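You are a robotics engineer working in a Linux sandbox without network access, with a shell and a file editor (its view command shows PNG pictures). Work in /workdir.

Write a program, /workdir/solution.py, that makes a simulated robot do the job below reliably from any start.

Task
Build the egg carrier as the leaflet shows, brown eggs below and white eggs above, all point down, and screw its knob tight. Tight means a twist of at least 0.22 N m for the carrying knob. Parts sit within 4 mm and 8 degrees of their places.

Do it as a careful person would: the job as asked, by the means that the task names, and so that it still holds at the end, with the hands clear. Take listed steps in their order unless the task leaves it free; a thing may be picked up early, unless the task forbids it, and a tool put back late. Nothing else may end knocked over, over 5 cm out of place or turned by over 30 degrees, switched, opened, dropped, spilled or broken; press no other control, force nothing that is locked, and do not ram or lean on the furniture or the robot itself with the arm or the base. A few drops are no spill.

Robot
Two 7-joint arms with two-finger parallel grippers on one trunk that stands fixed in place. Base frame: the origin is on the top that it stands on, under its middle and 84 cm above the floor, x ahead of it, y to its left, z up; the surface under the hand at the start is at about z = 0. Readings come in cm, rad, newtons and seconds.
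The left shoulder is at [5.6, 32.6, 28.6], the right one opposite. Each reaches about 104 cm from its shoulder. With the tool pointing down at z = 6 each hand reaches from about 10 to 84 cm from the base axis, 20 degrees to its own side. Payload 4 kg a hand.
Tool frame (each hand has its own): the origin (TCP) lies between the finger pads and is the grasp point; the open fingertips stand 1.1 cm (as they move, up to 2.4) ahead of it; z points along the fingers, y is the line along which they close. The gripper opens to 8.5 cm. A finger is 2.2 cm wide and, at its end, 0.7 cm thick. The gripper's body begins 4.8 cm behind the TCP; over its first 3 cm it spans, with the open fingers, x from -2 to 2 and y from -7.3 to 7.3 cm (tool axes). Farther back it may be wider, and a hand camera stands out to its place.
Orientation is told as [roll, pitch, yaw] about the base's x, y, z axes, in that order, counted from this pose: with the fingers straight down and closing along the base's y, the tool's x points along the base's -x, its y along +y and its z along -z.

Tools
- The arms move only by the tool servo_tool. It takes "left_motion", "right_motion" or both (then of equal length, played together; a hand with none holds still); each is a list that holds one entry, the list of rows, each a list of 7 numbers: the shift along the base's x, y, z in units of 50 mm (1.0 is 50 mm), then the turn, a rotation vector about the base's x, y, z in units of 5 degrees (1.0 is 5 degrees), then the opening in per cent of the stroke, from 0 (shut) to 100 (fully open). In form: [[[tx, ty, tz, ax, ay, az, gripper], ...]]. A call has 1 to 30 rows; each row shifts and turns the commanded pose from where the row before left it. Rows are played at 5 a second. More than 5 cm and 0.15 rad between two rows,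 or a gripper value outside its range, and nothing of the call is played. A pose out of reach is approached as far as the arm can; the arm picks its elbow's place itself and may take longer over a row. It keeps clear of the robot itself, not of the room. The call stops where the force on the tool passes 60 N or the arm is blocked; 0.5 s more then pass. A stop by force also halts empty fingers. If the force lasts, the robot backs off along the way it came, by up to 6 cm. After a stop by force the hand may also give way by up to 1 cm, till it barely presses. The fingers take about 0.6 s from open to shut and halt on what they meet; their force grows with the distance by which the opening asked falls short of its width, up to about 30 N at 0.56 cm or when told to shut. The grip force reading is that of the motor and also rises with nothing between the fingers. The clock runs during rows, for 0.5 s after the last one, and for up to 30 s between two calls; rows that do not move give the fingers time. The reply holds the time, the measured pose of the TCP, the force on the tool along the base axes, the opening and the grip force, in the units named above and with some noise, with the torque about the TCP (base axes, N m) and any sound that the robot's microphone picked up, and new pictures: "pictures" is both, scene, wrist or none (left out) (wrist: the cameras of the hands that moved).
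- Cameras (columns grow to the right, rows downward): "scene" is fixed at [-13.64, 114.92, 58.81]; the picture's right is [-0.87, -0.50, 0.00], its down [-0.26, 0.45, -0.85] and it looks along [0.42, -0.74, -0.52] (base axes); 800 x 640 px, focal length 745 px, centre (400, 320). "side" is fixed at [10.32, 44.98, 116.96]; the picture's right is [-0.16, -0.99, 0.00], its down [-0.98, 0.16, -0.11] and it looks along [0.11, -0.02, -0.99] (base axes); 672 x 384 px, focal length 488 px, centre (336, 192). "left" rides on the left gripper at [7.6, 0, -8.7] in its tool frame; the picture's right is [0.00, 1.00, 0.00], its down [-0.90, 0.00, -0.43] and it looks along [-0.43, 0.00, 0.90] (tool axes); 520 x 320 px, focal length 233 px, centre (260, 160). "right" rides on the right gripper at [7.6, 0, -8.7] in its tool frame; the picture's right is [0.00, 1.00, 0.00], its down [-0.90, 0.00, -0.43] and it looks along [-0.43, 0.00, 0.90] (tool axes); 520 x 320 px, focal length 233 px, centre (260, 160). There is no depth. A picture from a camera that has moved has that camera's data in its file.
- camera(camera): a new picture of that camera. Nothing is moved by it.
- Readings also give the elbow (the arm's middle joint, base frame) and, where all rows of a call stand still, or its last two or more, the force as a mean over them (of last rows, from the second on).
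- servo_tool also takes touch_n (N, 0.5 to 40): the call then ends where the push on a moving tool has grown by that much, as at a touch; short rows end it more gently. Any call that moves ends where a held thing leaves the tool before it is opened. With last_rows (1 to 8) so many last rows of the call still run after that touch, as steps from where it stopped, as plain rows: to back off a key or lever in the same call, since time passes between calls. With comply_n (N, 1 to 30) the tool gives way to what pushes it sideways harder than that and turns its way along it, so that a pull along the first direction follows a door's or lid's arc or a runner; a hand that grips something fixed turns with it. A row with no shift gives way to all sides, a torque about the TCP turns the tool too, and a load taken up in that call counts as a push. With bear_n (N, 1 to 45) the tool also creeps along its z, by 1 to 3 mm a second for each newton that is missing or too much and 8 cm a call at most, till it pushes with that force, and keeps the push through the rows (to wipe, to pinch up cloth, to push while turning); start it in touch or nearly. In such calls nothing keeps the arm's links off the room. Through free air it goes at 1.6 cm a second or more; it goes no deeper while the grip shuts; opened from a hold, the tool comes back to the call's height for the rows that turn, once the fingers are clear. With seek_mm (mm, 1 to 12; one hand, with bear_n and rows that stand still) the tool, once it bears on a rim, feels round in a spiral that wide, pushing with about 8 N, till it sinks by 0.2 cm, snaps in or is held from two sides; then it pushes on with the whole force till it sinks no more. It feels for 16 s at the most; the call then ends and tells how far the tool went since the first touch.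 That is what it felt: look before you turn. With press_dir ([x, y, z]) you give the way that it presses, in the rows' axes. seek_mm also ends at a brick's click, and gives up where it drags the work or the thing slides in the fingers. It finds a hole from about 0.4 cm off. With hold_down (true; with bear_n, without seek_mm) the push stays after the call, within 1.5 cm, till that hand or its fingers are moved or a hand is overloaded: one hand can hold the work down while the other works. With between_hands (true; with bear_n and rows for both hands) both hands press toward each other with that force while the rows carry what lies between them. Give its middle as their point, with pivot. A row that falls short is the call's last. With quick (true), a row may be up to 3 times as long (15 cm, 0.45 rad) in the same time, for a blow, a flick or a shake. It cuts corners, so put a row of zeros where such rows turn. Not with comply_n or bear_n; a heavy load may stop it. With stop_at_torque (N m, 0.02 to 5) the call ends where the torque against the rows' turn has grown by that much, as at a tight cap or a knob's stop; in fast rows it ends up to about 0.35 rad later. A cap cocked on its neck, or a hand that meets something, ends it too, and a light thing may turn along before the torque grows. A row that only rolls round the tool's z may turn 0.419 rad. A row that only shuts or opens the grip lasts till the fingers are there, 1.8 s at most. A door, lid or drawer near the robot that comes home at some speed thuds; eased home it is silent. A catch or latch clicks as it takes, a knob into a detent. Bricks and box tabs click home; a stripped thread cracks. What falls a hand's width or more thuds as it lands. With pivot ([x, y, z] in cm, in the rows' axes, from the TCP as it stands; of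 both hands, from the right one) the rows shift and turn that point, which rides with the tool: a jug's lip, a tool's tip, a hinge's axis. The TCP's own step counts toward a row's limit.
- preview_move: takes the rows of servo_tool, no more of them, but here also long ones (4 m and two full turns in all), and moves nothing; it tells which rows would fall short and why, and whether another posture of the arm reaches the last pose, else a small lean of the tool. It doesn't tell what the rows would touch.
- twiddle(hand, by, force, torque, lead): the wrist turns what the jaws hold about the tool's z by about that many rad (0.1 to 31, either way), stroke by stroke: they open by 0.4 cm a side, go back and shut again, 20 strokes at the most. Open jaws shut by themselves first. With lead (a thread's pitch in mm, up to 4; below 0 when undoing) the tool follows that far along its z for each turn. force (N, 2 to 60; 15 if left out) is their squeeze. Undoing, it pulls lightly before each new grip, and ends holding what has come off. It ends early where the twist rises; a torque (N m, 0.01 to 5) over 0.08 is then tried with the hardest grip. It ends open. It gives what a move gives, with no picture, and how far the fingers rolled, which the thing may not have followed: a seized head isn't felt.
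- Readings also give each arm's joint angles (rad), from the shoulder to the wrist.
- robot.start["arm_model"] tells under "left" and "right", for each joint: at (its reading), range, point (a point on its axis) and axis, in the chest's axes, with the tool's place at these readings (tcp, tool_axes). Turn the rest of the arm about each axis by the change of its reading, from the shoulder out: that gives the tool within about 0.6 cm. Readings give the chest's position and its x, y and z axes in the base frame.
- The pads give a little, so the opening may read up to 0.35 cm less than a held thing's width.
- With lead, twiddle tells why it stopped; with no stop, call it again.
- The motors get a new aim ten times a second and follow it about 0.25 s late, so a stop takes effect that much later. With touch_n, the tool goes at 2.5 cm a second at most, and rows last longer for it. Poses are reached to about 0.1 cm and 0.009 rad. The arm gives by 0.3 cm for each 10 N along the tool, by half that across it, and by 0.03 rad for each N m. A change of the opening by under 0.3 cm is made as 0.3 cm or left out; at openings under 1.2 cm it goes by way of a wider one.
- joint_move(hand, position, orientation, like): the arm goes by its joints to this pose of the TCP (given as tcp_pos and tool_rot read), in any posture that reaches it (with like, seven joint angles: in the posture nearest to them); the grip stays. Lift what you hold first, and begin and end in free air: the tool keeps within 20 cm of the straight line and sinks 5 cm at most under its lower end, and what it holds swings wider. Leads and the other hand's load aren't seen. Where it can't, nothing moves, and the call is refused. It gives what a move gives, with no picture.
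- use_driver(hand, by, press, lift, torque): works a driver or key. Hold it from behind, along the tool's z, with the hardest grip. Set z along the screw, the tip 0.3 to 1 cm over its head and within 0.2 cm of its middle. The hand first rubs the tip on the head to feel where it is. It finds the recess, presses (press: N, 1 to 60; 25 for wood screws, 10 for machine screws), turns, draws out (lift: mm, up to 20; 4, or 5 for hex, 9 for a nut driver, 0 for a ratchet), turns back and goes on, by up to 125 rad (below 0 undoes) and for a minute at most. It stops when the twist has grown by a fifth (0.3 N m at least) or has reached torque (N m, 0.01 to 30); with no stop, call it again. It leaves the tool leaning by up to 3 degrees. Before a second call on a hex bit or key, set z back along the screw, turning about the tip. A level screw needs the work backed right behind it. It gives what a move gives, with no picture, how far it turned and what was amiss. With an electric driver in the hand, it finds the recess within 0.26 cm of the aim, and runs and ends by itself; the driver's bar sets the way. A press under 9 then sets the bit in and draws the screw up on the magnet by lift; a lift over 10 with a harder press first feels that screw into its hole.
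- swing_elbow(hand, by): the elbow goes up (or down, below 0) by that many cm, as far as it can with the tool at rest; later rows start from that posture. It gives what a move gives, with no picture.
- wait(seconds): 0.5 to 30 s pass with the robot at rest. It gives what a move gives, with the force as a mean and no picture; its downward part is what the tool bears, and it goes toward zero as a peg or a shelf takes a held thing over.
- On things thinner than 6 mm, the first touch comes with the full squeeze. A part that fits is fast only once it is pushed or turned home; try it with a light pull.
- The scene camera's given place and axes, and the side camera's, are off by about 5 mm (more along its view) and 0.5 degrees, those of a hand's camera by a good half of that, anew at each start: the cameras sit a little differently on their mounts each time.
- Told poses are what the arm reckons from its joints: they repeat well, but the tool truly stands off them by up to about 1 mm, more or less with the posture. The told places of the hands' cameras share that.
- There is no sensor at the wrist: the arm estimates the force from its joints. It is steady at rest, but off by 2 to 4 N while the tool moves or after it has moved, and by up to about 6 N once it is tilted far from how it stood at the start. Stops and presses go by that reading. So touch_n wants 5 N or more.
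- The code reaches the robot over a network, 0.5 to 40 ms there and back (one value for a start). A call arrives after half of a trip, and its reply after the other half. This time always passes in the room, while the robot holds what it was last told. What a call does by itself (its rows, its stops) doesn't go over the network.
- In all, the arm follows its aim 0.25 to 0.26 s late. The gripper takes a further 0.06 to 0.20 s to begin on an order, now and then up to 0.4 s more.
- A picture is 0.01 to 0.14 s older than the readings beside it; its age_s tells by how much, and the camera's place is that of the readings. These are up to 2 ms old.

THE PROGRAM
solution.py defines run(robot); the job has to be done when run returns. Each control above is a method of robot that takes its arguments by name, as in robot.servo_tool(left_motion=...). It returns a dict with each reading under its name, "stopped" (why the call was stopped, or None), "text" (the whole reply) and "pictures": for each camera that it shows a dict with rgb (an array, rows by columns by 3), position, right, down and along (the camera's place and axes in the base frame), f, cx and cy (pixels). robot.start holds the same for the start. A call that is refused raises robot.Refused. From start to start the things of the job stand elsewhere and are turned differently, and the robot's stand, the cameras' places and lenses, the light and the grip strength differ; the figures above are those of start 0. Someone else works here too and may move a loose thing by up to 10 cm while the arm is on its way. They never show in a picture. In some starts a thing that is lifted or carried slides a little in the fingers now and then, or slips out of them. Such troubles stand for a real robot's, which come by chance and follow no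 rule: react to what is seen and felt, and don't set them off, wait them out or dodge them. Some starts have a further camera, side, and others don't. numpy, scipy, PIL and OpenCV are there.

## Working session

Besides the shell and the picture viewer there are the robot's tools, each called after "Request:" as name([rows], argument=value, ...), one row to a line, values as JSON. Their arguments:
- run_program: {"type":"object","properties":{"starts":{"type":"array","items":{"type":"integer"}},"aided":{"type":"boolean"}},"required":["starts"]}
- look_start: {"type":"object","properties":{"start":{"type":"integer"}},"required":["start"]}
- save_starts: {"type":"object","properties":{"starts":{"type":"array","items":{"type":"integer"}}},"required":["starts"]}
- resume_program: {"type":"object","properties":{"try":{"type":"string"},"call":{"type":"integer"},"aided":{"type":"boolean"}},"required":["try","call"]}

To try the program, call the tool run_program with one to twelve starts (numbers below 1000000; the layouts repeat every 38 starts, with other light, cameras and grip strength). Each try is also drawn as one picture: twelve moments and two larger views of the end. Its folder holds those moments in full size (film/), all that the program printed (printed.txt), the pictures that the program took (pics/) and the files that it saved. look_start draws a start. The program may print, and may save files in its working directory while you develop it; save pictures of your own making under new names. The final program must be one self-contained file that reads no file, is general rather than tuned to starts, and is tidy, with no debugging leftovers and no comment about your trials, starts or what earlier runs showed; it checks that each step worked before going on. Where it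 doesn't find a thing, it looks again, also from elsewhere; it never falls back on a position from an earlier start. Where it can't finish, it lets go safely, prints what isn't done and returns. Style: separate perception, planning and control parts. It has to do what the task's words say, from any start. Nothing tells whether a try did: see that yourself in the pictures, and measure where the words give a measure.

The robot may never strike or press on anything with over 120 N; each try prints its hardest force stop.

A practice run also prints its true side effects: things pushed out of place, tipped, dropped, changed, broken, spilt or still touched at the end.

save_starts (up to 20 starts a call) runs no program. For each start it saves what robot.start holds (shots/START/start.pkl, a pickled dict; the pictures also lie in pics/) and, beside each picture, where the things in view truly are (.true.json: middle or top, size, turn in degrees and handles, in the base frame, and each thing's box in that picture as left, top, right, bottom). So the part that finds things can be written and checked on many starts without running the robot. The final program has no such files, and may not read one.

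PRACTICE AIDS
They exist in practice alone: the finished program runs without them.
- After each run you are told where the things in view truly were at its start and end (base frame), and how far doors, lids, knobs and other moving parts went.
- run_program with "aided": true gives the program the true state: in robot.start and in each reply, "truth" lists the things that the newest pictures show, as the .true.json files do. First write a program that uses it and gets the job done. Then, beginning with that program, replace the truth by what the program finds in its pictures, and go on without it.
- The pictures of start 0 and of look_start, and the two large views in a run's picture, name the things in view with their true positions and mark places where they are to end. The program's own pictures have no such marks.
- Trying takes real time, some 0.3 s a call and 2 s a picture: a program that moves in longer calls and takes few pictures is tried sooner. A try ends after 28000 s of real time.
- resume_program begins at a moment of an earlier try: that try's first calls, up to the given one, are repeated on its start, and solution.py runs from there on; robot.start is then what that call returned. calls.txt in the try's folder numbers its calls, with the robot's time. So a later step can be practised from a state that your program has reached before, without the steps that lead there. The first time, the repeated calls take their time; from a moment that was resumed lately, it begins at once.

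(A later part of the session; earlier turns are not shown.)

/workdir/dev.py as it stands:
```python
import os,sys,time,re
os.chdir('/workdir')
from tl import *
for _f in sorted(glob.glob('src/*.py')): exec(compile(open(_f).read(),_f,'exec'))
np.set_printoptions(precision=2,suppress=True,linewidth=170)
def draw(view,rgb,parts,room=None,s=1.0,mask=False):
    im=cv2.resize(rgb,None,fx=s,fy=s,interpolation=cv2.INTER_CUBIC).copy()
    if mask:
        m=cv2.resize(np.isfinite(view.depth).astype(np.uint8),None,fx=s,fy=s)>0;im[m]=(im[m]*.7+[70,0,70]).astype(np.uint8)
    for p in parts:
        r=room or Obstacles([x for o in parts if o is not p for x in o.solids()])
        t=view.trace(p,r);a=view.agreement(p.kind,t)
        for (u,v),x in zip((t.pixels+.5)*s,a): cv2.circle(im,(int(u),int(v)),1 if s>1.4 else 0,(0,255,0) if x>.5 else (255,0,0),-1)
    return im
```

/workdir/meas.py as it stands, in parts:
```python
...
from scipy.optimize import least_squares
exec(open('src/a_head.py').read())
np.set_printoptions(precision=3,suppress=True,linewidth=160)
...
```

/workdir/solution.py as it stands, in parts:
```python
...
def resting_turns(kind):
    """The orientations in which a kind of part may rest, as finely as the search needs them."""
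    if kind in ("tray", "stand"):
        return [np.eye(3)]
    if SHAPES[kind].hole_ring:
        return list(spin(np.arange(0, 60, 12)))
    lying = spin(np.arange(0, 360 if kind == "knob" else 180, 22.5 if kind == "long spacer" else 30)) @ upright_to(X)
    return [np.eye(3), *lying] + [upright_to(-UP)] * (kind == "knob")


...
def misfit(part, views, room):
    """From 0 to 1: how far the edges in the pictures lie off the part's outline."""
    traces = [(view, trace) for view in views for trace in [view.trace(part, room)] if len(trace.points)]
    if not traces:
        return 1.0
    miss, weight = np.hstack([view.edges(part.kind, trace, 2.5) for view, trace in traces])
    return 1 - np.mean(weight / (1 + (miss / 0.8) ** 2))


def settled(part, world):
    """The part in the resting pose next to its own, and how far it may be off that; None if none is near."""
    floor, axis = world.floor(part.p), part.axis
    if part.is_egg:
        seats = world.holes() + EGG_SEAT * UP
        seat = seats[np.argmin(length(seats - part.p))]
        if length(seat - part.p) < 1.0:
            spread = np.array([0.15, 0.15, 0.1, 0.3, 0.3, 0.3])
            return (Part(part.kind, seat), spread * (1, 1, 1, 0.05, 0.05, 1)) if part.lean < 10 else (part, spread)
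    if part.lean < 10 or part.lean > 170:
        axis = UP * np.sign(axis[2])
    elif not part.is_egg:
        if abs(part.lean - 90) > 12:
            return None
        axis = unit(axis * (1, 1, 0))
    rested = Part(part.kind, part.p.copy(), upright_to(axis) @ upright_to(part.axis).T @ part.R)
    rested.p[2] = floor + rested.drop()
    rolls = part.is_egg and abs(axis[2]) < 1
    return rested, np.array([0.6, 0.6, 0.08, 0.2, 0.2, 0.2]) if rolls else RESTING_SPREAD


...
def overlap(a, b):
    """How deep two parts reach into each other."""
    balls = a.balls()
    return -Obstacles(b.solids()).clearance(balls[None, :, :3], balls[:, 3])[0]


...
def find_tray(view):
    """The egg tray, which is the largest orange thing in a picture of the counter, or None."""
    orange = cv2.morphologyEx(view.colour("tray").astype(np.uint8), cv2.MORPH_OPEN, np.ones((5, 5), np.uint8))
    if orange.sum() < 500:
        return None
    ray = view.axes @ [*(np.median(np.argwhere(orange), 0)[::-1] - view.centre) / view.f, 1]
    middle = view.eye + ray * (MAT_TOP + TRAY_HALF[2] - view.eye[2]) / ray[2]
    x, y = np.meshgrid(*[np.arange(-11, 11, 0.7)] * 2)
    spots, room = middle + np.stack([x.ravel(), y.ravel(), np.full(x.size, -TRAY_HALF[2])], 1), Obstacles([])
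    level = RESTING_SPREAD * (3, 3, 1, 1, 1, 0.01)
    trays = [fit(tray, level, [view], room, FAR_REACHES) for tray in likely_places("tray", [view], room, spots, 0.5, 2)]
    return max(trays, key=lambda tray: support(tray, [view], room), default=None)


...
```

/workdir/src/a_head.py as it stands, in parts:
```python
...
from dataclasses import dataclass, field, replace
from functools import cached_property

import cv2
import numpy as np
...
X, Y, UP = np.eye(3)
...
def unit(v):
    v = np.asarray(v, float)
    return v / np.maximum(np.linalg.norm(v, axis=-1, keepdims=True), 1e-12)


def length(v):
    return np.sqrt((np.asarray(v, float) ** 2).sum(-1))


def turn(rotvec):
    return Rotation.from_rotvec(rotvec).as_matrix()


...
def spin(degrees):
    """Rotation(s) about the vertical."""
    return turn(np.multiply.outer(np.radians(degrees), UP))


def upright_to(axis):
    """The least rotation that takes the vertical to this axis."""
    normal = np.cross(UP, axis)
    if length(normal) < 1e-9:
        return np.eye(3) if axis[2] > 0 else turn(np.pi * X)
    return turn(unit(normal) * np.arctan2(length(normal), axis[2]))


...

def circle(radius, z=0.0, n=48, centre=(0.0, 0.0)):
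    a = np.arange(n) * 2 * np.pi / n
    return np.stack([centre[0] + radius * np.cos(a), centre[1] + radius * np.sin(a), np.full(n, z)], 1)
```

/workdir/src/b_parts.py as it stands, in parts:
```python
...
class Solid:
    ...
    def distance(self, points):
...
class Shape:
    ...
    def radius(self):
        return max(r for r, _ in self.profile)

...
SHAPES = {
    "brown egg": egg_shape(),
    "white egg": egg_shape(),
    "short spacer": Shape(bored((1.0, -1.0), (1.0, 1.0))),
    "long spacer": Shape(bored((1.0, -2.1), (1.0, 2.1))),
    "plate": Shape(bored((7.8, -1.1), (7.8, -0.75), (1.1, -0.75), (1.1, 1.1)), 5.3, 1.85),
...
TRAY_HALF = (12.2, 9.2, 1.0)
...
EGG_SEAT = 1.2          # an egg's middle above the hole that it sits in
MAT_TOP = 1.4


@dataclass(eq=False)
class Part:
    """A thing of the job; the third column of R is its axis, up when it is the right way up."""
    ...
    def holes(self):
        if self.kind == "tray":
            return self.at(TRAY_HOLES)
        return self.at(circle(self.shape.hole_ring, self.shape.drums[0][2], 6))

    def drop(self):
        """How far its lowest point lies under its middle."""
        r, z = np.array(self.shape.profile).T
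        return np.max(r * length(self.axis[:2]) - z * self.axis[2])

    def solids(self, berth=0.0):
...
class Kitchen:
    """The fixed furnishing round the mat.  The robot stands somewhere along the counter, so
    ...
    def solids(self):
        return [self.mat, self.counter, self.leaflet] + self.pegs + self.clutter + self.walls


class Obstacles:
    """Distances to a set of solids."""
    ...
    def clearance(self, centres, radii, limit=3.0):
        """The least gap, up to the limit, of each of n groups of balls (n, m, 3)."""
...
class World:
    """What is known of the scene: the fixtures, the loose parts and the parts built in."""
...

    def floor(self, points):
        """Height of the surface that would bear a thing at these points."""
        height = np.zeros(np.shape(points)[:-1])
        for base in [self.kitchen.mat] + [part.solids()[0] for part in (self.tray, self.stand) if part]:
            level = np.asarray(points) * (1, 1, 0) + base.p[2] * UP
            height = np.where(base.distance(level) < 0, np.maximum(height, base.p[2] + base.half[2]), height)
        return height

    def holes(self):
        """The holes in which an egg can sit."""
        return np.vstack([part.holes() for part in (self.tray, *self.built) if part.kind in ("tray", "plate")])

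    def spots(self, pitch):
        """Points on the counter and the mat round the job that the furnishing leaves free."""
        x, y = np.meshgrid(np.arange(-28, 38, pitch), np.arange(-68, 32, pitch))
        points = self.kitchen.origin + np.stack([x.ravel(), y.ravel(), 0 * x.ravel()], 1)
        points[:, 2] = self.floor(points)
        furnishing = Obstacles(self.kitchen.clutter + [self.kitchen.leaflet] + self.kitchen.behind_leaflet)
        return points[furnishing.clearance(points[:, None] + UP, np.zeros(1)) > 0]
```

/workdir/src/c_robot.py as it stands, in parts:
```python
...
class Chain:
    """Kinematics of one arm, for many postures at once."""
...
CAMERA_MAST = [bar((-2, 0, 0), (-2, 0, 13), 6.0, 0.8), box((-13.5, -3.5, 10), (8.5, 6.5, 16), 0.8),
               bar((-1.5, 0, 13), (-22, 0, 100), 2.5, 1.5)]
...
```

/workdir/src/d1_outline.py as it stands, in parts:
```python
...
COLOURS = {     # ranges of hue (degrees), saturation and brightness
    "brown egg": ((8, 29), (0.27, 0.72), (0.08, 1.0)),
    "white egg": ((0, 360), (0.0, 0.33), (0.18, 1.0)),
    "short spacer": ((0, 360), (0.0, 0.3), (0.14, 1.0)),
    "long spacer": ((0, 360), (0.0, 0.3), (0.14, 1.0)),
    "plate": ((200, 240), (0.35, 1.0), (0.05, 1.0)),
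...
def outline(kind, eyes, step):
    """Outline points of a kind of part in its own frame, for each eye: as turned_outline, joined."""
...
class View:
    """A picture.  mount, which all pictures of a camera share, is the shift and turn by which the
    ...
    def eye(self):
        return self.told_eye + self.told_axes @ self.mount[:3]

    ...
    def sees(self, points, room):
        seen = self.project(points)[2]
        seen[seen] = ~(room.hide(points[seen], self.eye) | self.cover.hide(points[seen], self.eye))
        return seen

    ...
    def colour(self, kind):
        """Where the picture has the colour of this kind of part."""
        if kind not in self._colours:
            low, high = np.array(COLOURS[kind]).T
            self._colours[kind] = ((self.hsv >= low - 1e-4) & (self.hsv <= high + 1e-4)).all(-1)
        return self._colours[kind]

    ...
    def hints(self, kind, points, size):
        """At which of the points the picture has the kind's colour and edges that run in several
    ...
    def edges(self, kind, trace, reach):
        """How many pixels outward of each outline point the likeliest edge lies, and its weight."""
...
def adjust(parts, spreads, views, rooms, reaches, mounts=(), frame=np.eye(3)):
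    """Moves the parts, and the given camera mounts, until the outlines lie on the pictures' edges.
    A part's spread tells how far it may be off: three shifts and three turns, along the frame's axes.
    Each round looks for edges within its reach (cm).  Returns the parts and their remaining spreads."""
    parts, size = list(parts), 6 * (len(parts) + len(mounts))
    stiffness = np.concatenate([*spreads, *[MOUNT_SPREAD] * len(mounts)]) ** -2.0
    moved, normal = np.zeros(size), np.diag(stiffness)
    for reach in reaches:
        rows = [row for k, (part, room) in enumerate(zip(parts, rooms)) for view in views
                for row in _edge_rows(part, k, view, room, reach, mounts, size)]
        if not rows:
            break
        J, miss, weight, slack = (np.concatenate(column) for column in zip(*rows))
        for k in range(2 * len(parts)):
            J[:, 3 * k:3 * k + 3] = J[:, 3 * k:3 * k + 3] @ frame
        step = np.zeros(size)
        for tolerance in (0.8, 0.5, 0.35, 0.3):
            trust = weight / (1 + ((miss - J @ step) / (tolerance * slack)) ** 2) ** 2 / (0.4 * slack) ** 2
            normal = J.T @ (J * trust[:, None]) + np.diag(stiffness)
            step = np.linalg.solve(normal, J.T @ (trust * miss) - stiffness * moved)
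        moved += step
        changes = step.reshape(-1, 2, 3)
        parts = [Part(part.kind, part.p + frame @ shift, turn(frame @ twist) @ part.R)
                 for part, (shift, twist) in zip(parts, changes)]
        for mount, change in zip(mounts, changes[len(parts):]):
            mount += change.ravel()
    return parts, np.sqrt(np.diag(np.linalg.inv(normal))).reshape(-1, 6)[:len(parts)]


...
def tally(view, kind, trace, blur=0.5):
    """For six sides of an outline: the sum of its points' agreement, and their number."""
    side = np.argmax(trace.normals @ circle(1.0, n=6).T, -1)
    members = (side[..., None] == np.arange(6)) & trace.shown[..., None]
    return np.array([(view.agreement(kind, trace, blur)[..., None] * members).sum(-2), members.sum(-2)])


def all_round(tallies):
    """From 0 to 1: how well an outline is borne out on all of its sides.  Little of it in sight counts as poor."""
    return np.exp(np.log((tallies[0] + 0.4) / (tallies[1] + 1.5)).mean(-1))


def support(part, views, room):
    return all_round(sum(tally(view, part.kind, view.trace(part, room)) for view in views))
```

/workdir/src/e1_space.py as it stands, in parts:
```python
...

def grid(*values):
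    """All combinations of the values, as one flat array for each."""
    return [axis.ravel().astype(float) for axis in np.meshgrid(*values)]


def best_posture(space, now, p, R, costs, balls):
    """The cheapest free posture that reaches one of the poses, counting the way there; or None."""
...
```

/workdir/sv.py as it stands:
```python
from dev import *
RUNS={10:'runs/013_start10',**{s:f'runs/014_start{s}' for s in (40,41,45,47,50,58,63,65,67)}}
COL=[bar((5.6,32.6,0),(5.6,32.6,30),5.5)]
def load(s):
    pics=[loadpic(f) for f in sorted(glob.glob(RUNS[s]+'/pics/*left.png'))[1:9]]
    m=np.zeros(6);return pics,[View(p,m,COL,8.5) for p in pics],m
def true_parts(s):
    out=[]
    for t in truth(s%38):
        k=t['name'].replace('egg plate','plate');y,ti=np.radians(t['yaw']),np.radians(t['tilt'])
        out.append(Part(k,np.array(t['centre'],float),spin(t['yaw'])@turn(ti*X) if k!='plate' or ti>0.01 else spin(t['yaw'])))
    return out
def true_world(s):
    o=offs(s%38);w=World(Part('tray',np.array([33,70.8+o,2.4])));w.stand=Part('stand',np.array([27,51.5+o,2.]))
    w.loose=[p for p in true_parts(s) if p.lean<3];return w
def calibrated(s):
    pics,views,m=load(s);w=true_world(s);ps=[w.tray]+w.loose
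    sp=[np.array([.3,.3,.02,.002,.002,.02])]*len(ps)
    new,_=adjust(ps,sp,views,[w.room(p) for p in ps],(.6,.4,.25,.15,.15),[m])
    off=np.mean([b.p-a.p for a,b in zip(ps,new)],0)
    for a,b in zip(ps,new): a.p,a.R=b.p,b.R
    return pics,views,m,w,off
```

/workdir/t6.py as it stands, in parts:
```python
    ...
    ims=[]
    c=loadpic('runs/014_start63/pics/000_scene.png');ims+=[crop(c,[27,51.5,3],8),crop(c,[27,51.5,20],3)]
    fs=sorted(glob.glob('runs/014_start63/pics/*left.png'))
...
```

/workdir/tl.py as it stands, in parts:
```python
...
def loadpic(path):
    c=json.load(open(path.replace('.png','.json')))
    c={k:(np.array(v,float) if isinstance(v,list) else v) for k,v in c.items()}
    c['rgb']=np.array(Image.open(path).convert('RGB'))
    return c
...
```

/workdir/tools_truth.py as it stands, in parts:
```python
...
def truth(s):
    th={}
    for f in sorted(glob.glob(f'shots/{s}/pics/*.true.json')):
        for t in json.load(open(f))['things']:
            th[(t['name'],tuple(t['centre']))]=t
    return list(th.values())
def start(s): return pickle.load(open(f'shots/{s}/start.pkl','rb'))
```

View /workdir/view/a.png

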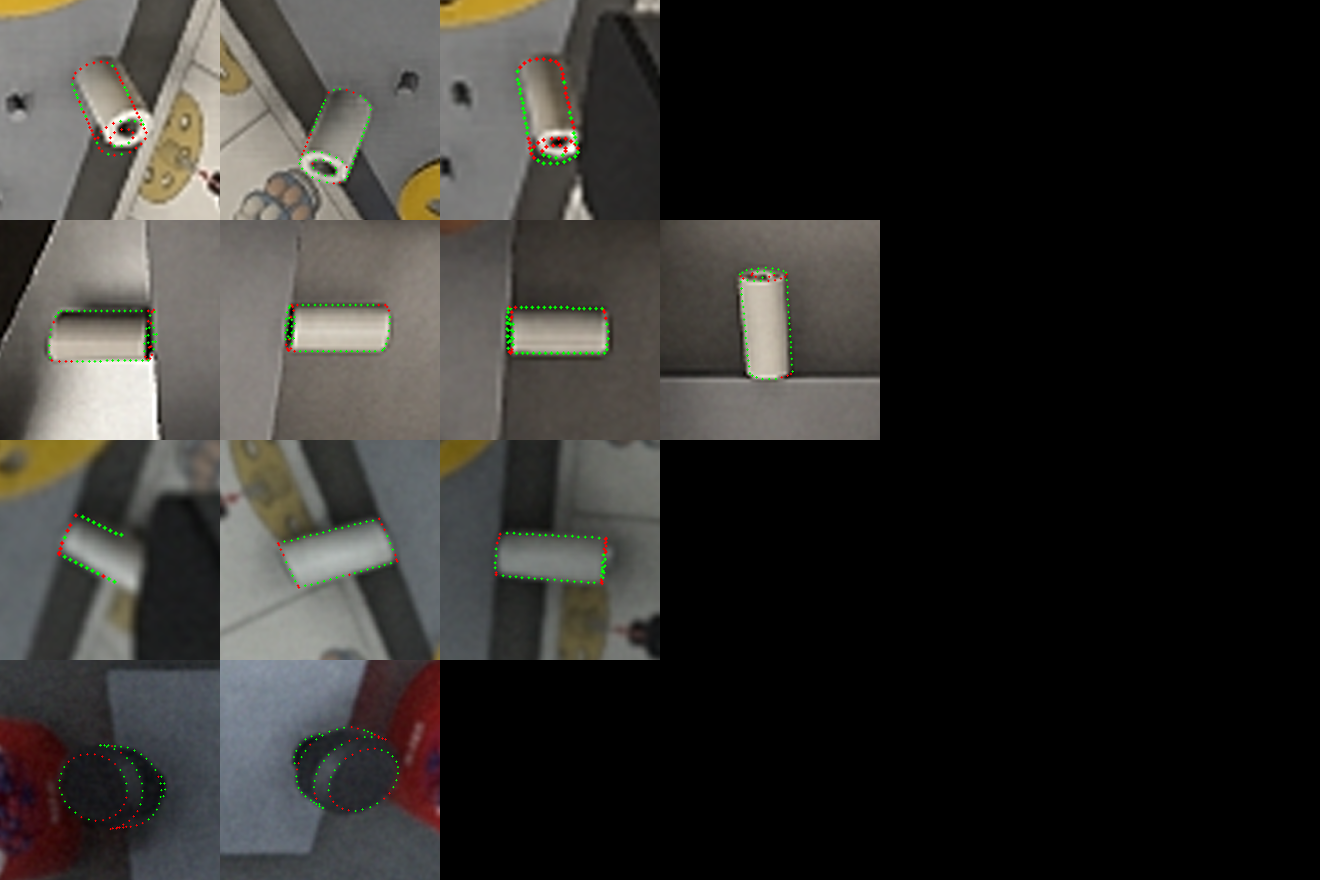

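```bash
cd /workdir && cat > src/d2_find.py <<'EOF'
# =============================================================================
# Perception: finding and measuring the parts
# =============================================================================

FREE_SPREAD = np.array([0.8, 0.8, 0.3, 0.3, 0.3, 0.3])
RESTING_SPREAD = np.array([0.6, 0.6, 0.02, 0.003, 0.003, 0.3])
FAR_REACHES, NEAR_REACHES = (0.9, 0.6, 0.4, 0.25, 0.15), (0.3, 0.15, 0.1)
SEARCH_GROUPS = (      # the kinds, largest first; the pitch of the search; the support that leaves no doubt
    (("plate", "lid"), 0.7, 0.5),
    (("brown egg", "white egg"), 0.5, 0.45),
    (("knob", "long spacer", "short spacer"), 0.4, 0.56),
)


def patch(middle, reach, pitch):
    """A level square of points."""
    x, y = grid(*[np.arange(-reach, reach + 1e-6, pitch)] * 2)
    return middle + np.stack([x, y, 0 * x], 1)


def resting_turns(kind):
    """The orientations in which a kind of part may rest, as finely as the search needs them."""
    if kind in ("tray", "stand"):
        return [np.eye(3)]
    if SHAPES[kind].hole_ring:
        return list(spin(np.arange(0, 60, 12)))
    leans = {"knob": ((90, 10), (180, 1)), "long spacer": ((90, 16), (50, 12))}.get(kind, ((90, 12),))
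    turns = [spin(360 * k / n) @ turn(np.radians(lean) * Y) for lean, n in leans for k in range(n)]
    return [np.eye(3)] + [R for R in turns if kind == "knob" or R[:, 2] @ (0.01, 1, 3) > 0]


def likely_places(kind, views, room, spots, tolerance):
    """Yields the parts, resting on the spots, whose outlines the views show best within the tolerance."""
    shape = SHAPES[kind]
    size = max(shape.radius, 0.75 * shape.half_height) if shape.radius < 3 else 0.6 * shape.radius
    middles = spots + (2.2 if kind in ("tray", "stand") else min(1.5, shape.half_height)) * UP
    seen = np.array([view.sees(middles, room) for view in views])
    hinted = kind == "tray" or np.array([view.hints(kind, middles, size) for view in views])
    keep = (seen & hinted).sum(0) >= np.maximum(0.45 * seen.sum(0), 1)
    spots, seen, turns = spots[keep], seen[:, keep], np.array(resting_turns(kind))
    centres = np.array([spots + Part(kind, UP, R).drop() * UP for R in turns])
    tallies = np.zeros((2, len(turns), len(spots), 6))
    for view, rows in zip(views, seen):
        for k, R in enumerate(turns if rows.any() else ()):
            trace = view.traces(kind, centres[k, rows], R, 0.4 + 0.16 * shape.radius)
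            tallies[:, k, rows] += tally(view, kind, trace, np.clip(tolerance * np.median(trace.scale), 1, 8))
    score = all_round(tallies)
    while score.size and score.max() > 0.28:
        k, best = np.unravel_index(np.argmax(score), score.shape)
        yield Part(kind, centres[k, best], turns[k])
        alike = (np.abs(turns[:, :, 2] @ turns[k, :, 2]) > 0.75) | (shape.radius > 2)
        score[np.ix_(alike, length(spots - spots[best]) < 0.7 * shape.radius + 0.5)] = 0


def fit(part, spread, views, room, reaches):
    return adjust([part], [spread], views, [room], reaches)[0]


def misfit(part, views, room):
    """From 0 to 1: how far the edges in the pictures lie off the part's outline."""
    traces = [(view, trace) for view in views for trace in [view.trace(part, room)] if len(trace.points)]
    if not traces:
        return 1.0
    miss, weight = np.hstack([view.edges(part.kind, trace, 2.5) for view, trace in traces])
    return 1 - np.mean(weight / (1 + (miss / 0.8) ** 2))


def settled(part, world, leeway=10):
    """The part in the resting pose next to its own, and how far it may be off that; None if none is near."""
    axis = part.axis
    if part.is_egg:
        seats = world.holes() + EGG_SEAT * UP
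        seat = seats[np.argmin(length(seats - part.p))]
        if length(seat - part.p) < 1.0:
            spread = np.array([0.15, 0.15, 0.05, 0.3, 0.3, 0.3])
            return (Part(part.kind, seat), spread * (1, 1, 1, 0.03, 0.03, 1)) if part.lean < 1.5 * leeway else (part, spread)
    if min(part.lean, 180 - part.lean) < leeway:
        axis = UP * np.sign(axis[2])
    elif not part.is_egg:
        if abs(part.lean - 90) > leeway:
            return None
        axis = unit(axis * (1, 1, 0))
    rested = Part(part.kind, part.p.copy(), upright_to(axis) @ upright_to(part.axis).T @ part.R)
    rested.p[2] = world.floor(part.p) + rested.drop()
    rolls = part.is_egg and abs(axis[2]) < 1
    return rested, np.array([0.6, 0.6, 0.08, 0.2, 0.2, 0.2]) if rolls else RESTING_SPREAD


def measure(part, views, room, world, reaches=FAR_REACHES):
    """The pose, near the given one, that fits the views best; a resting pose if it fits nearly as well as any."""
    free = fit(part, FREE_SPREAD, views, room, reaches)
    if part.is_egg and free.lean > 30:
        reversed_egg = Part(part.kind, free.p + 0.3 * free.axis, free.R @ upright_to(-UP))
        ends = free, fit(reversed_egg, FREE_SPREAD, views, room, NEAR_REACHES)
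        free = part = min(ends, key=lambda egg: misfit(egg, views, room))
    rests = [fit(*rest, views, room, rounds) for start, rounds in ((part, reaches), (free, NEAR_REACHES))
             for rest in [settled(start, world)] if rest]
    return min([free] + rests, key=lambda pose: misfit(pose, views, room) + 0.06 * (pose is free))


def overlap(a, b):
    """How deep two parts reach into each other."""
    balls = a.balls()
    return -Obstacles(b.solids()).clearance(balls[None, :, :3], balls[:, 3])[0]


def detect(group, views, world, area=None, lenience=0.0):
    """Looks for the group's missing parts in the views, on the spots of the area (a middle and a
    radius), and adds them to the world.  Returns the finds that remain in doubt, the likeliest first."""
    kinds, pitch, sure = group
    room, spots, doubts = world.room(), world.spots(pitch, area), []
    spots = spots[room.clearance(spots[:, None] + 1.3 * UP, np.zeros(1)) > 0.5]

    def apart(part):
        return all(overlap(part, other) < 0.5 for other in world.parts() if other is not world.tray)

    for kind in kinds:
        places = spots
        if kind.endswith("egg"):
            places = np.vstack([spots, world.holes() + (EGG_SEAT - SHAPES[kind].half_height) * UP])
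        guesses = filter(apart, likely_places(kind, views, room, places, 0.6 * pitch))
        for _ in range(world.missing(kind) + 6):
            guess = world.missing(kind) and next(guesses, None)
            if guess:
                part = measure(guess, views, world.room(), world)
                score = support(part, views, world.room())
                if score > sure + 0.1 and apart(part):
                    world.loose.append(part)
                else:
                    doubts.append((score, part))
    remaining = []
    for score, part in sorted(doubts, key=lambda doubt: -doubt[0]):
        if world.missing(part.kind) and apart(part) and score > 0.3:
            (world.loose if support(part, views, world.room()) > sure - lenience else remaining).append(part)
    return [part for part in remaining if world.missing(part.kind) and apart(part)]


def best_place(kind, views, room, spots):
    """The tray or the stand on one of the spots, or None."""
    spread = RESTING_SPREAD * (3, 3, 1, 1, 1, 0.01)
    found = [fit(guess, spread, views, room, FAR_REACHES) for guess in islice(likely_places(kind, views, room, spots, 0.5), 3)]
    return max(found, key=lambda part: support(part, views, room), default=None)


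def find_tray(view):
    """The egg tray, which is the largest orange thing in a picture of the counter, or None."""
    orange = cv2.morphologyEx(view.colour("tray").astype(np.uint8), cv2.MORPH_OPEN, np.ones((5, 5), np.uint8))
    if orange.sum() < 500:
        return None
    ray = view.axes @ [*(np.median(np.argwhere(orange), 0)[::-1] - view.centre) / view.f, 1]
    middle = view.eye + ray * (MAT_TOP + TRAY_HALF[2] - view.eye[2]) / ray[2]
    return best_place("tray", [view], Obstacles([]), patch(middle - TRAY_HALF[2] * UP, 11, 0.7))


def calibrate(world, views, reaches):
    """Fits the cameras' mounts and all parts at once, with the parts that rest on something kept on it."""
    parts = [part for part in world.parts() if part not in world.built]
    fixed = RESTING_SPREAD * (1, 1, 1, 0.3, 0.3, 0.03)
    starts = [settled(part, world, 5) or (part, FREE_SPREAD) if part in world.loose else (part, fixed) for part in parts]
    mounts = list({id(view.mount): view.mount for view in views}.values())
    fitted = adjust(*zip(*starts), views, [world.room(part) for part in parts], reaches, mounts)
    for part, pose in zip(parts, fitted):
        part.p, part.R = pose.p, pose.R
    world.kitchen = Kitchen(world.tray)
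EOF
python - <<'EOF'
import re
def sub(p,a,b):
    s=open(p).read();assert a in s,(p,a);open(p,'w').write(s.replace(a,b))
sub('src/a_head.py','from functools import cached_property\n','from functools import cached_property\nfrom itertools import islice\n')
sub('src/a_head.py','def circle(','''def grid(*values):
    """All combinations of the values, as one flat array for each."""
    return [axis.ravel().astype(float) for axis in np.meshgrid(*values, indexing="ij")]


def circle(''')
sub('src/e1_space.py','''def grid(*values):
    """All combinations of the values, as one flat array for each."""
    return [axis.ravel().astype(float) for axis in np.meshgrid(*values)]


''','')
sub('src/d1_outline.py','    return parts, np.sqrt(np.diag(np.linalg.inv(normal))).reshape(-1, 6)[:len(parts)]','    return parts')
sub('src/d1_outline.py','Each round looks for edges within its reach (cm).  Returns the parts and their remaining spreads."""','Each round looks for edges within its reach (cm).  Returns the moved parts."""')
sub('src/d1_outline.py','moved, normal = np.zeros(size), np.diag(stiffness)','moved = np.zeros(size)')
sub('src/b_parts.py','''    def spots(self, pitch):
        """Points on the counter and the mat round the job that the furnishing leaves free."""
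        x, y = np.meshgrid(np.arange(-28, 38, pitch), np.arange(-68, 32, pitch))
        points = self.kitchen.origin + np.stack([x.ravel(), y.ravel(), 0 * x.ravel()], 1)
''','''    def missing(self, kind):
        return BILL.count(kind) - sum(part.kind == kind for part in self.parts())

    def spots(self, pitch, area=None):
        """Points on the counter and the mat that the furnishing leaves free: all round the job, or
        within an area given by its middle and radius."""
        x, y = grid(np.arange(-28, 38, pitch), np.arange(-68, 32, pitch))
        points = self.kitchen.origin + np.stack([x, y, 0 * x], 1)
        if area is not None:
            points = points[length((points - area[0])[:, :2]) < area[1]]
''')
sub('src/b_parts.py','MAT_TOP = 1.4\n','''MAT_TOP = 1.4
BILL = ["short spacer", "plate", *["brown egg"] * 6, "long spacer", "plate", *["white egg"] * 6,
        "long spacer", "lid", "knob"]       # in the order of the leaflet's steps
''')
sub('sv.py','new,_=adjust','new=adjust')
EOF
cat > t4.py <<'EOF'
from sv import *
def go(s):
    t=time.time();pics,views,m=load(s)
    sc=View(loadpic(RUNS[s]+'/pics/000_scene.png'),np.zeros(6));tray=find_tray(sc)
    room=Obstacles(CAMERA_MAST)
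    world=World(best_place('tray',views,room,patch(tray.p*(1,1,0)+MAT_TOP*UP,5.6,.7)))
    world.stand=best_place('stand',views,world.room(),patch(world.kitchen.origin+MAT_TOP*UP,7,.7))
    calibrate(world,views,FAR_REACHES);ts=[];D=[]
    for g in SEARCH_GROUPS:
        D+=detect(g,views,world);calibrate(world,views,(.4,.25,.15));ts.append(round(time.time()-t))
    T=true_parts(s)+[true_world(s).stand];o=[];E=[]
    for p in world.parts()[1:]:
        x=min(T,key=lambda x:length(x.p-p.p)+9*(x.kind!=p.kind));d=length(x.p-p.p);sp=support(p,views,world.room(p))
        if d<2: E.append(p.p-x.p)
        if d>2 or d>.25 or sp<.55 or x.lean>3 or p.lean>3: o.append(f'{p.kind[:5]}({p.p[0]:.0f},{p.p[1]:.0f},{p.lean:.0f}°) {sp:.2f}'+(f' err{p.p-x.p} true{x.lean:.0f}°' if d<2 else ''))
    print(s,ts,'mean',np.mean(E,0),'sd',np.std(E,0),'missing',[k for k in set(BILL) if world.missing(k)],'doubts',[(p.kind[:5],p.p.round(0),round(float(support(p,views,world.room())),2)) for p in D[:3]],'\n    ','; '.join(o))
for s in [int(a) for a in sys.argv[1:]] or RUNS: go(s)
EOF
export OMP_NUM_THREADS=1 OPENBLAS_NUM_THREADS=1; python t4.py 10 40 41 45 47 > /tmp/a.txt & python t4.py 50 58 63 65 67 > /tmp/b.txt; wait; cat /tmp/a.txt /tmp/b.txt
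```

```text
10 [5, 10, 25] mean [-0.08 -0.08  0.01] sd [0.07 0.04 0.05] missing ['short spacer'] doubts [('short', array([16., 17.,  1.]), 0.56), ('short', array([16., 17.,  1.]), 0.54), ('short', array([16., 17.,  1.]), 0.5)] 
     lid(43,29,0°) 0.75; brown(24,51,0°) 0.54 err[-0.03 -0.08  0.05] true0°; knob(23,-5,0°) 0.74; long (50,20,58°) 0.65 err[-0.26 -0.18 -0.12] true48°; long (50,20,57°) 0.65 err[-0.24 -0.18 -0.11] true48°
40 [6, 11, 24] mean [ 0.11 -0.05 -0.02] sd [0.02 0.02 0.03] missing ['plate'] doubts [('plate', array([ 29., -38.,   1.]), 0.5)] 
     lid(42,22,0°) 0.77; white(59,43,111°) 0.83 err[ 0.14 -0.02  0.01] true114°; brown(24,41,0°) 0.54 err[ 0.11 -0.05 -0.01] true0°; knob(44,-21,0°) 0.69; long (47,13,0°) 0.70
41 [5, 9, 18] mean [0.03 0.02 0.02] sd [0.03 0.02 0.03] missing ['knob'] doubts [('knob', array([47., 18.,  3.]), 0.54), ('knob', array([30., 85.,  5.]), 0.34), ('knob', array([47., 18.,  3.]), 0.33)] 
     lid(19,48,0°) 0.77; white(54,96,94°) 0.88 err[-0.03  0.    0.03] true93°; long (37,21,0°) 0.70
45 [8, 12, 27] mean [-0.11 -0.09 -0.01] sd [0.04 0.07 0.35] missing [] doubts [] 
     plate(27,-7,0°) 0.37 err[-0.12 -0.07 -1.4 ] true0°; lid(42,52,0°) 0.73; brown(12,72,98°) 0.77 err[-0.12 -0.1   0.06] true93°; white(54,67,113°) 0.83 err[-0.03 -0.23  0.09] true114°; knob(25,21,0°) 0.67; long (36,32,0°) 0.69
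47 [6, 10, 21] mean [ 0.16 -0.02  0.02] sd [0.02 0.02 0.02] missing [] doubts [] 
     lid(42,52,0°) 0.77; knob(23,11,0°) 0.80; long (24,35,0°) 0.72; short(16,57,90°) 0.66 err[ 0.13 -0.01 -0.03] true90°
50 [5, 10, 24] mean [-0.02 -0.09  0.01] sd [0.02 0.02 0.02] missing [] doubts [] 
     lid(42,42,0°) 0.77; white(53,52,90°) 0.83 err[-0.04 -0.08  0.08] true89°; long (37,-7,0°) 0.70; knob(44,-11,0°) 0.61
58 [5, 9, 19] mean [ 0.06 -0.02  0.14] sd [0.19 0.05 0.4 ] missing [] doubts [] 
     lid(42,52,0°) 0.77; brown(8,48,80°) 0.77 err[-0.07 -0.06 -0.03] true79°; white(55,67,111°) 0.85 err[ 0.25 -0.04  0.05] true113°; white(43,71,108°) 0.66 err[ 0.57 -0.03  0.75] true0°; white(42,65,14°) 0.64 err[-0.5  -0.05  1.57] true0°; knob(47,12,0°) 0.68; long (50,59,90°) 0.61
63 [5, 9, 22] mean [-0.17 -0.09 -0.04] sd [0.02 0.02 0.06] missing [] doubts [] 
     lid(41,48,0°) 0.77; long (23,8,0°) 0.73; long (16,41,90°) 0.62 err[-0.21 -0.11 -0.  ] true90°; knob(47,1,0°) 0.58
65 [7, 11, 25] mean [-0.   -0.03  0.12] sd [0.18 0.05 0.35] missing ['knob'] doubts [('knob', array([42., -4.,  3.]), 0.56), ('knob', array([42., -4.,  3.]), 0.46), ('knob', array([42., -4.,  3.]), 0.39)] 
     lid(42,52,0°) 0.71; brown(12,58,82°) 0.81 err[-0.02  0.05  0.03] true84°; brown(7,81,112°) 0.69 err[ 0.06 -0.    0.  ] true113°; brown(13,70,94°) 0.75 err[ 0.05 -0.01 -0.02] true92°; white(35,65,6°) 0.58 err[-0.73 -0.2   1.5 ] true0°; brown(24,71,0°) 0.55 err[ 0.08 -0.03  0.05] true0°; long (37,41,0°) 0.67
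67 [5, 9, 24] mean [-0.01  0.02  0.02] sd [0.04 0.02 0.03] missing [] doubts [] 
     lid(42,32,0°) 0.78; brown(13,29,81°) 0.78 err[-0.06  0.07  0.03] true85°; white(57,54,113°) 0.92 err[-0.13 -0.02  0.11] true114°; knob(43,-14,0°) 0.69; long (41,13,0°) 0.64
```

```bash
cd /workdir && cat > ed.py <<'EOF'
def sub(p,a,b):
    s=open(p).read();assert s.count(a)==1,(p,s.count(a),a);open(p,'w').write(s.replace(a,b))
def between(p,a,b,new):
    s=open(p).read();i=s.index(a);j=s.index(b,i) if b else len(s);open(p,'w').write(s[:i]+new+s[j:])
EOF
python - <<'EOF'
from ed import *
F='src/d2_find.py';B='src/b_parts.py'
sub(F,'''    balls = a.balls()
''','''    balls = np.vstack([a.balls(), [*a.p, 0.5]])
''')
sub(F,'''    rested.p[2] = world.floor(part.p) + rested.drop()
''','''    levels = [world.floor(part.p, reach) + rested.drop() for reach in (-1, 0, part.shape.radius)]
    rested.p[2] = min(levels, key=lambda level: abs(level - part.p[2]))
    if abs(rested.p[2] - part.p[2]) > 0.06 * leeway:
        return None
''')
sub(F,'''        places = spots
        if kind.endswith("egg"):
            places = np.vstack([spots, world.holes() + (EGG_SEAT - SHAPES[kind].half_height) * UP])
''','''        places = spots.copy()
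        if kind.endswith("egg"):
            places = np.vstack([spots[spots[:, 2] <= MAT_TOP], world.holes() + (EGG_SEAT - SHAPES[kind].half_height) * UP])
        elif SHAPES[kind].hole_ring:
            places[:, 2] = world.floor(spots, 3.0)
''')
sub(F,'0.4, 0.56),','0.4, 0.55),')
sub(B,'''    def floor(self, points):
        """Height of the surface that would bear a thing at these points."""''','''    def floor(self, points, reach=0.0):
        """Height of the highest surface that could bear a thing within the reach of these points."""''')
sub(B,'base.distance(level) < 0,','base.distance(level) < max(reach, -0.5),')
sub(F,'for reach in (-1, 0, part.shape.radius)','for reach in (-0.5, 0, part.shape.radius)')
sub(B,'max(reach, -0.5)','reach')
EOF
export OMP_NUM_THREADS=1 OPENBLAS_NUM_THREADS=1; python t4.py 10 40 45 > /tmp/a.txt & python t4.py 58 65 > /tmp/b.txt; wait; cat /tmp/a.txt /tmp/b.txt; python -c "
from dev import *
st=start(0);c=Chain(st['arm_model']['left'],np.array([0,0,28.6]));print(c.upper,c.fore,c.hand,c.low,c.high,c.shoulder)
for s in range(38):
  for t in truth(s):
    if t['tilt']>3 and s in (0,2,10,17): print(s,t['name'],t['centre'],t['yaw'],t['tilt'])"
```

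```text
10 [8, 12, 26] mean [-0.08 -0.08  0.02] sd [0.08 0.04 0.04] missing [] doubts [] 
     lid(43,29,0°) 0.75; brown(24,51,0°) 0.54 err[-0.03 -0.08  0.05] true0°; knob(23,-5,0°) 0.74; long (50,20,58°) 0.65 err[-0.26 -0.18 -0.11] true48°; long (19,3,0°) 0.57; short(16,17,90°) 0.56 err[-0.33 -0.04 -0.  ] true90°
40 [6, 10, 22] mean [ 0.1  -0.05 -0.02] sd [0.02 0.02 0.05] missing [] doubts [] 
     plate(28,-38,10°) 0.72 err[ 0.07 -0.04  0.16] true10°; lid(42,22,0°) 0.77; white(59,43,110°) 0.83 err[ 0.14 -0.02  0.01] true114°; brown(24,41,0°) 0.54 err[ 0.11 -0.05 -0.02] true0°; knob(44,-21,0°) 0.69; long (47,13,0°) 0.70
45 [5, 9, 20] mean [-0.11 -0.09  0.07] sd [0.05 0.08 0.05] missing [] doubts [] 
     lid(42,52,0°) 0.73; brown(12,72,98°) 0.78 err[-0.11 -0.09  0.06] true93°; white(54,67,113°) 0.83 err[-0.03 -0.26  0.07] true114°; knob(25,21,0°) 0.68; long (36,32,0°) 0.69
58 [6, 10, 20] mean [ 0.06 -0.02  0.01] sd [0.06 0.05 0.05] missing [] doubts [] 
     lid(42,52,0°) 0.77; brown(8,48,80°) 0.77 err[-0.06 -0.05 -0.03] true79°; white(55,67,111°) 0.82 err[ 0.24 -0.04  0.04] true113°; knob(47,12,0°) 0.67; long (50,59,90°) 0.61
65 [5, 9, 23] mean [ 0.04 -0.02  0.03] sd [0.03 0.03 0.05] missing [] doubts [] 
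     lid(42,52,0°) 0.71; brown(12,58,82°) 0.81 err[-0.02  0.04  0.02] true84°; brown(13,70,94°) 0.75 err[ 0.05 -0.01 -0.01] true92°; brown(7,81,112°) 0.69 err[ 0.07 -0.    0.  ] true113°; brown(24,71,0°) 0.55 err[ 0.09 -0.03  0.05] true0°; long (37,41,0°) 0.68; knob(42,-4,0°) 0.56
42.08110365572641 31.439457432315038 30.949996177170362 [-3.05 -2.2  -3.05  0.03 -3.05 -2.04 -3.05] [3.05 2.2  3.05 2.53 3.05 2.04 3.05] [ 6.  33.  28.6]
0 short spacer [15.6, 43.9, 1.0] -92.0 90
0 brown egg [9.3, 72.6, 2.3] 95.0 114
2 egg plate [28.3, -37.5, 2.4] 98.0 10
2 white egg [59.3, 43.0, 2.3] 127.0 114
10 short spacer [15.9, 16.7, 1.0] -93.0 90
10 long spacer [50.0, 20.2, 2.3] -173.0 48
17 brown egg [3.6, 44.1, 2.1] -101.0 81
17 egg plate [17.7, -12.3, 2.5] 149.0 10
```

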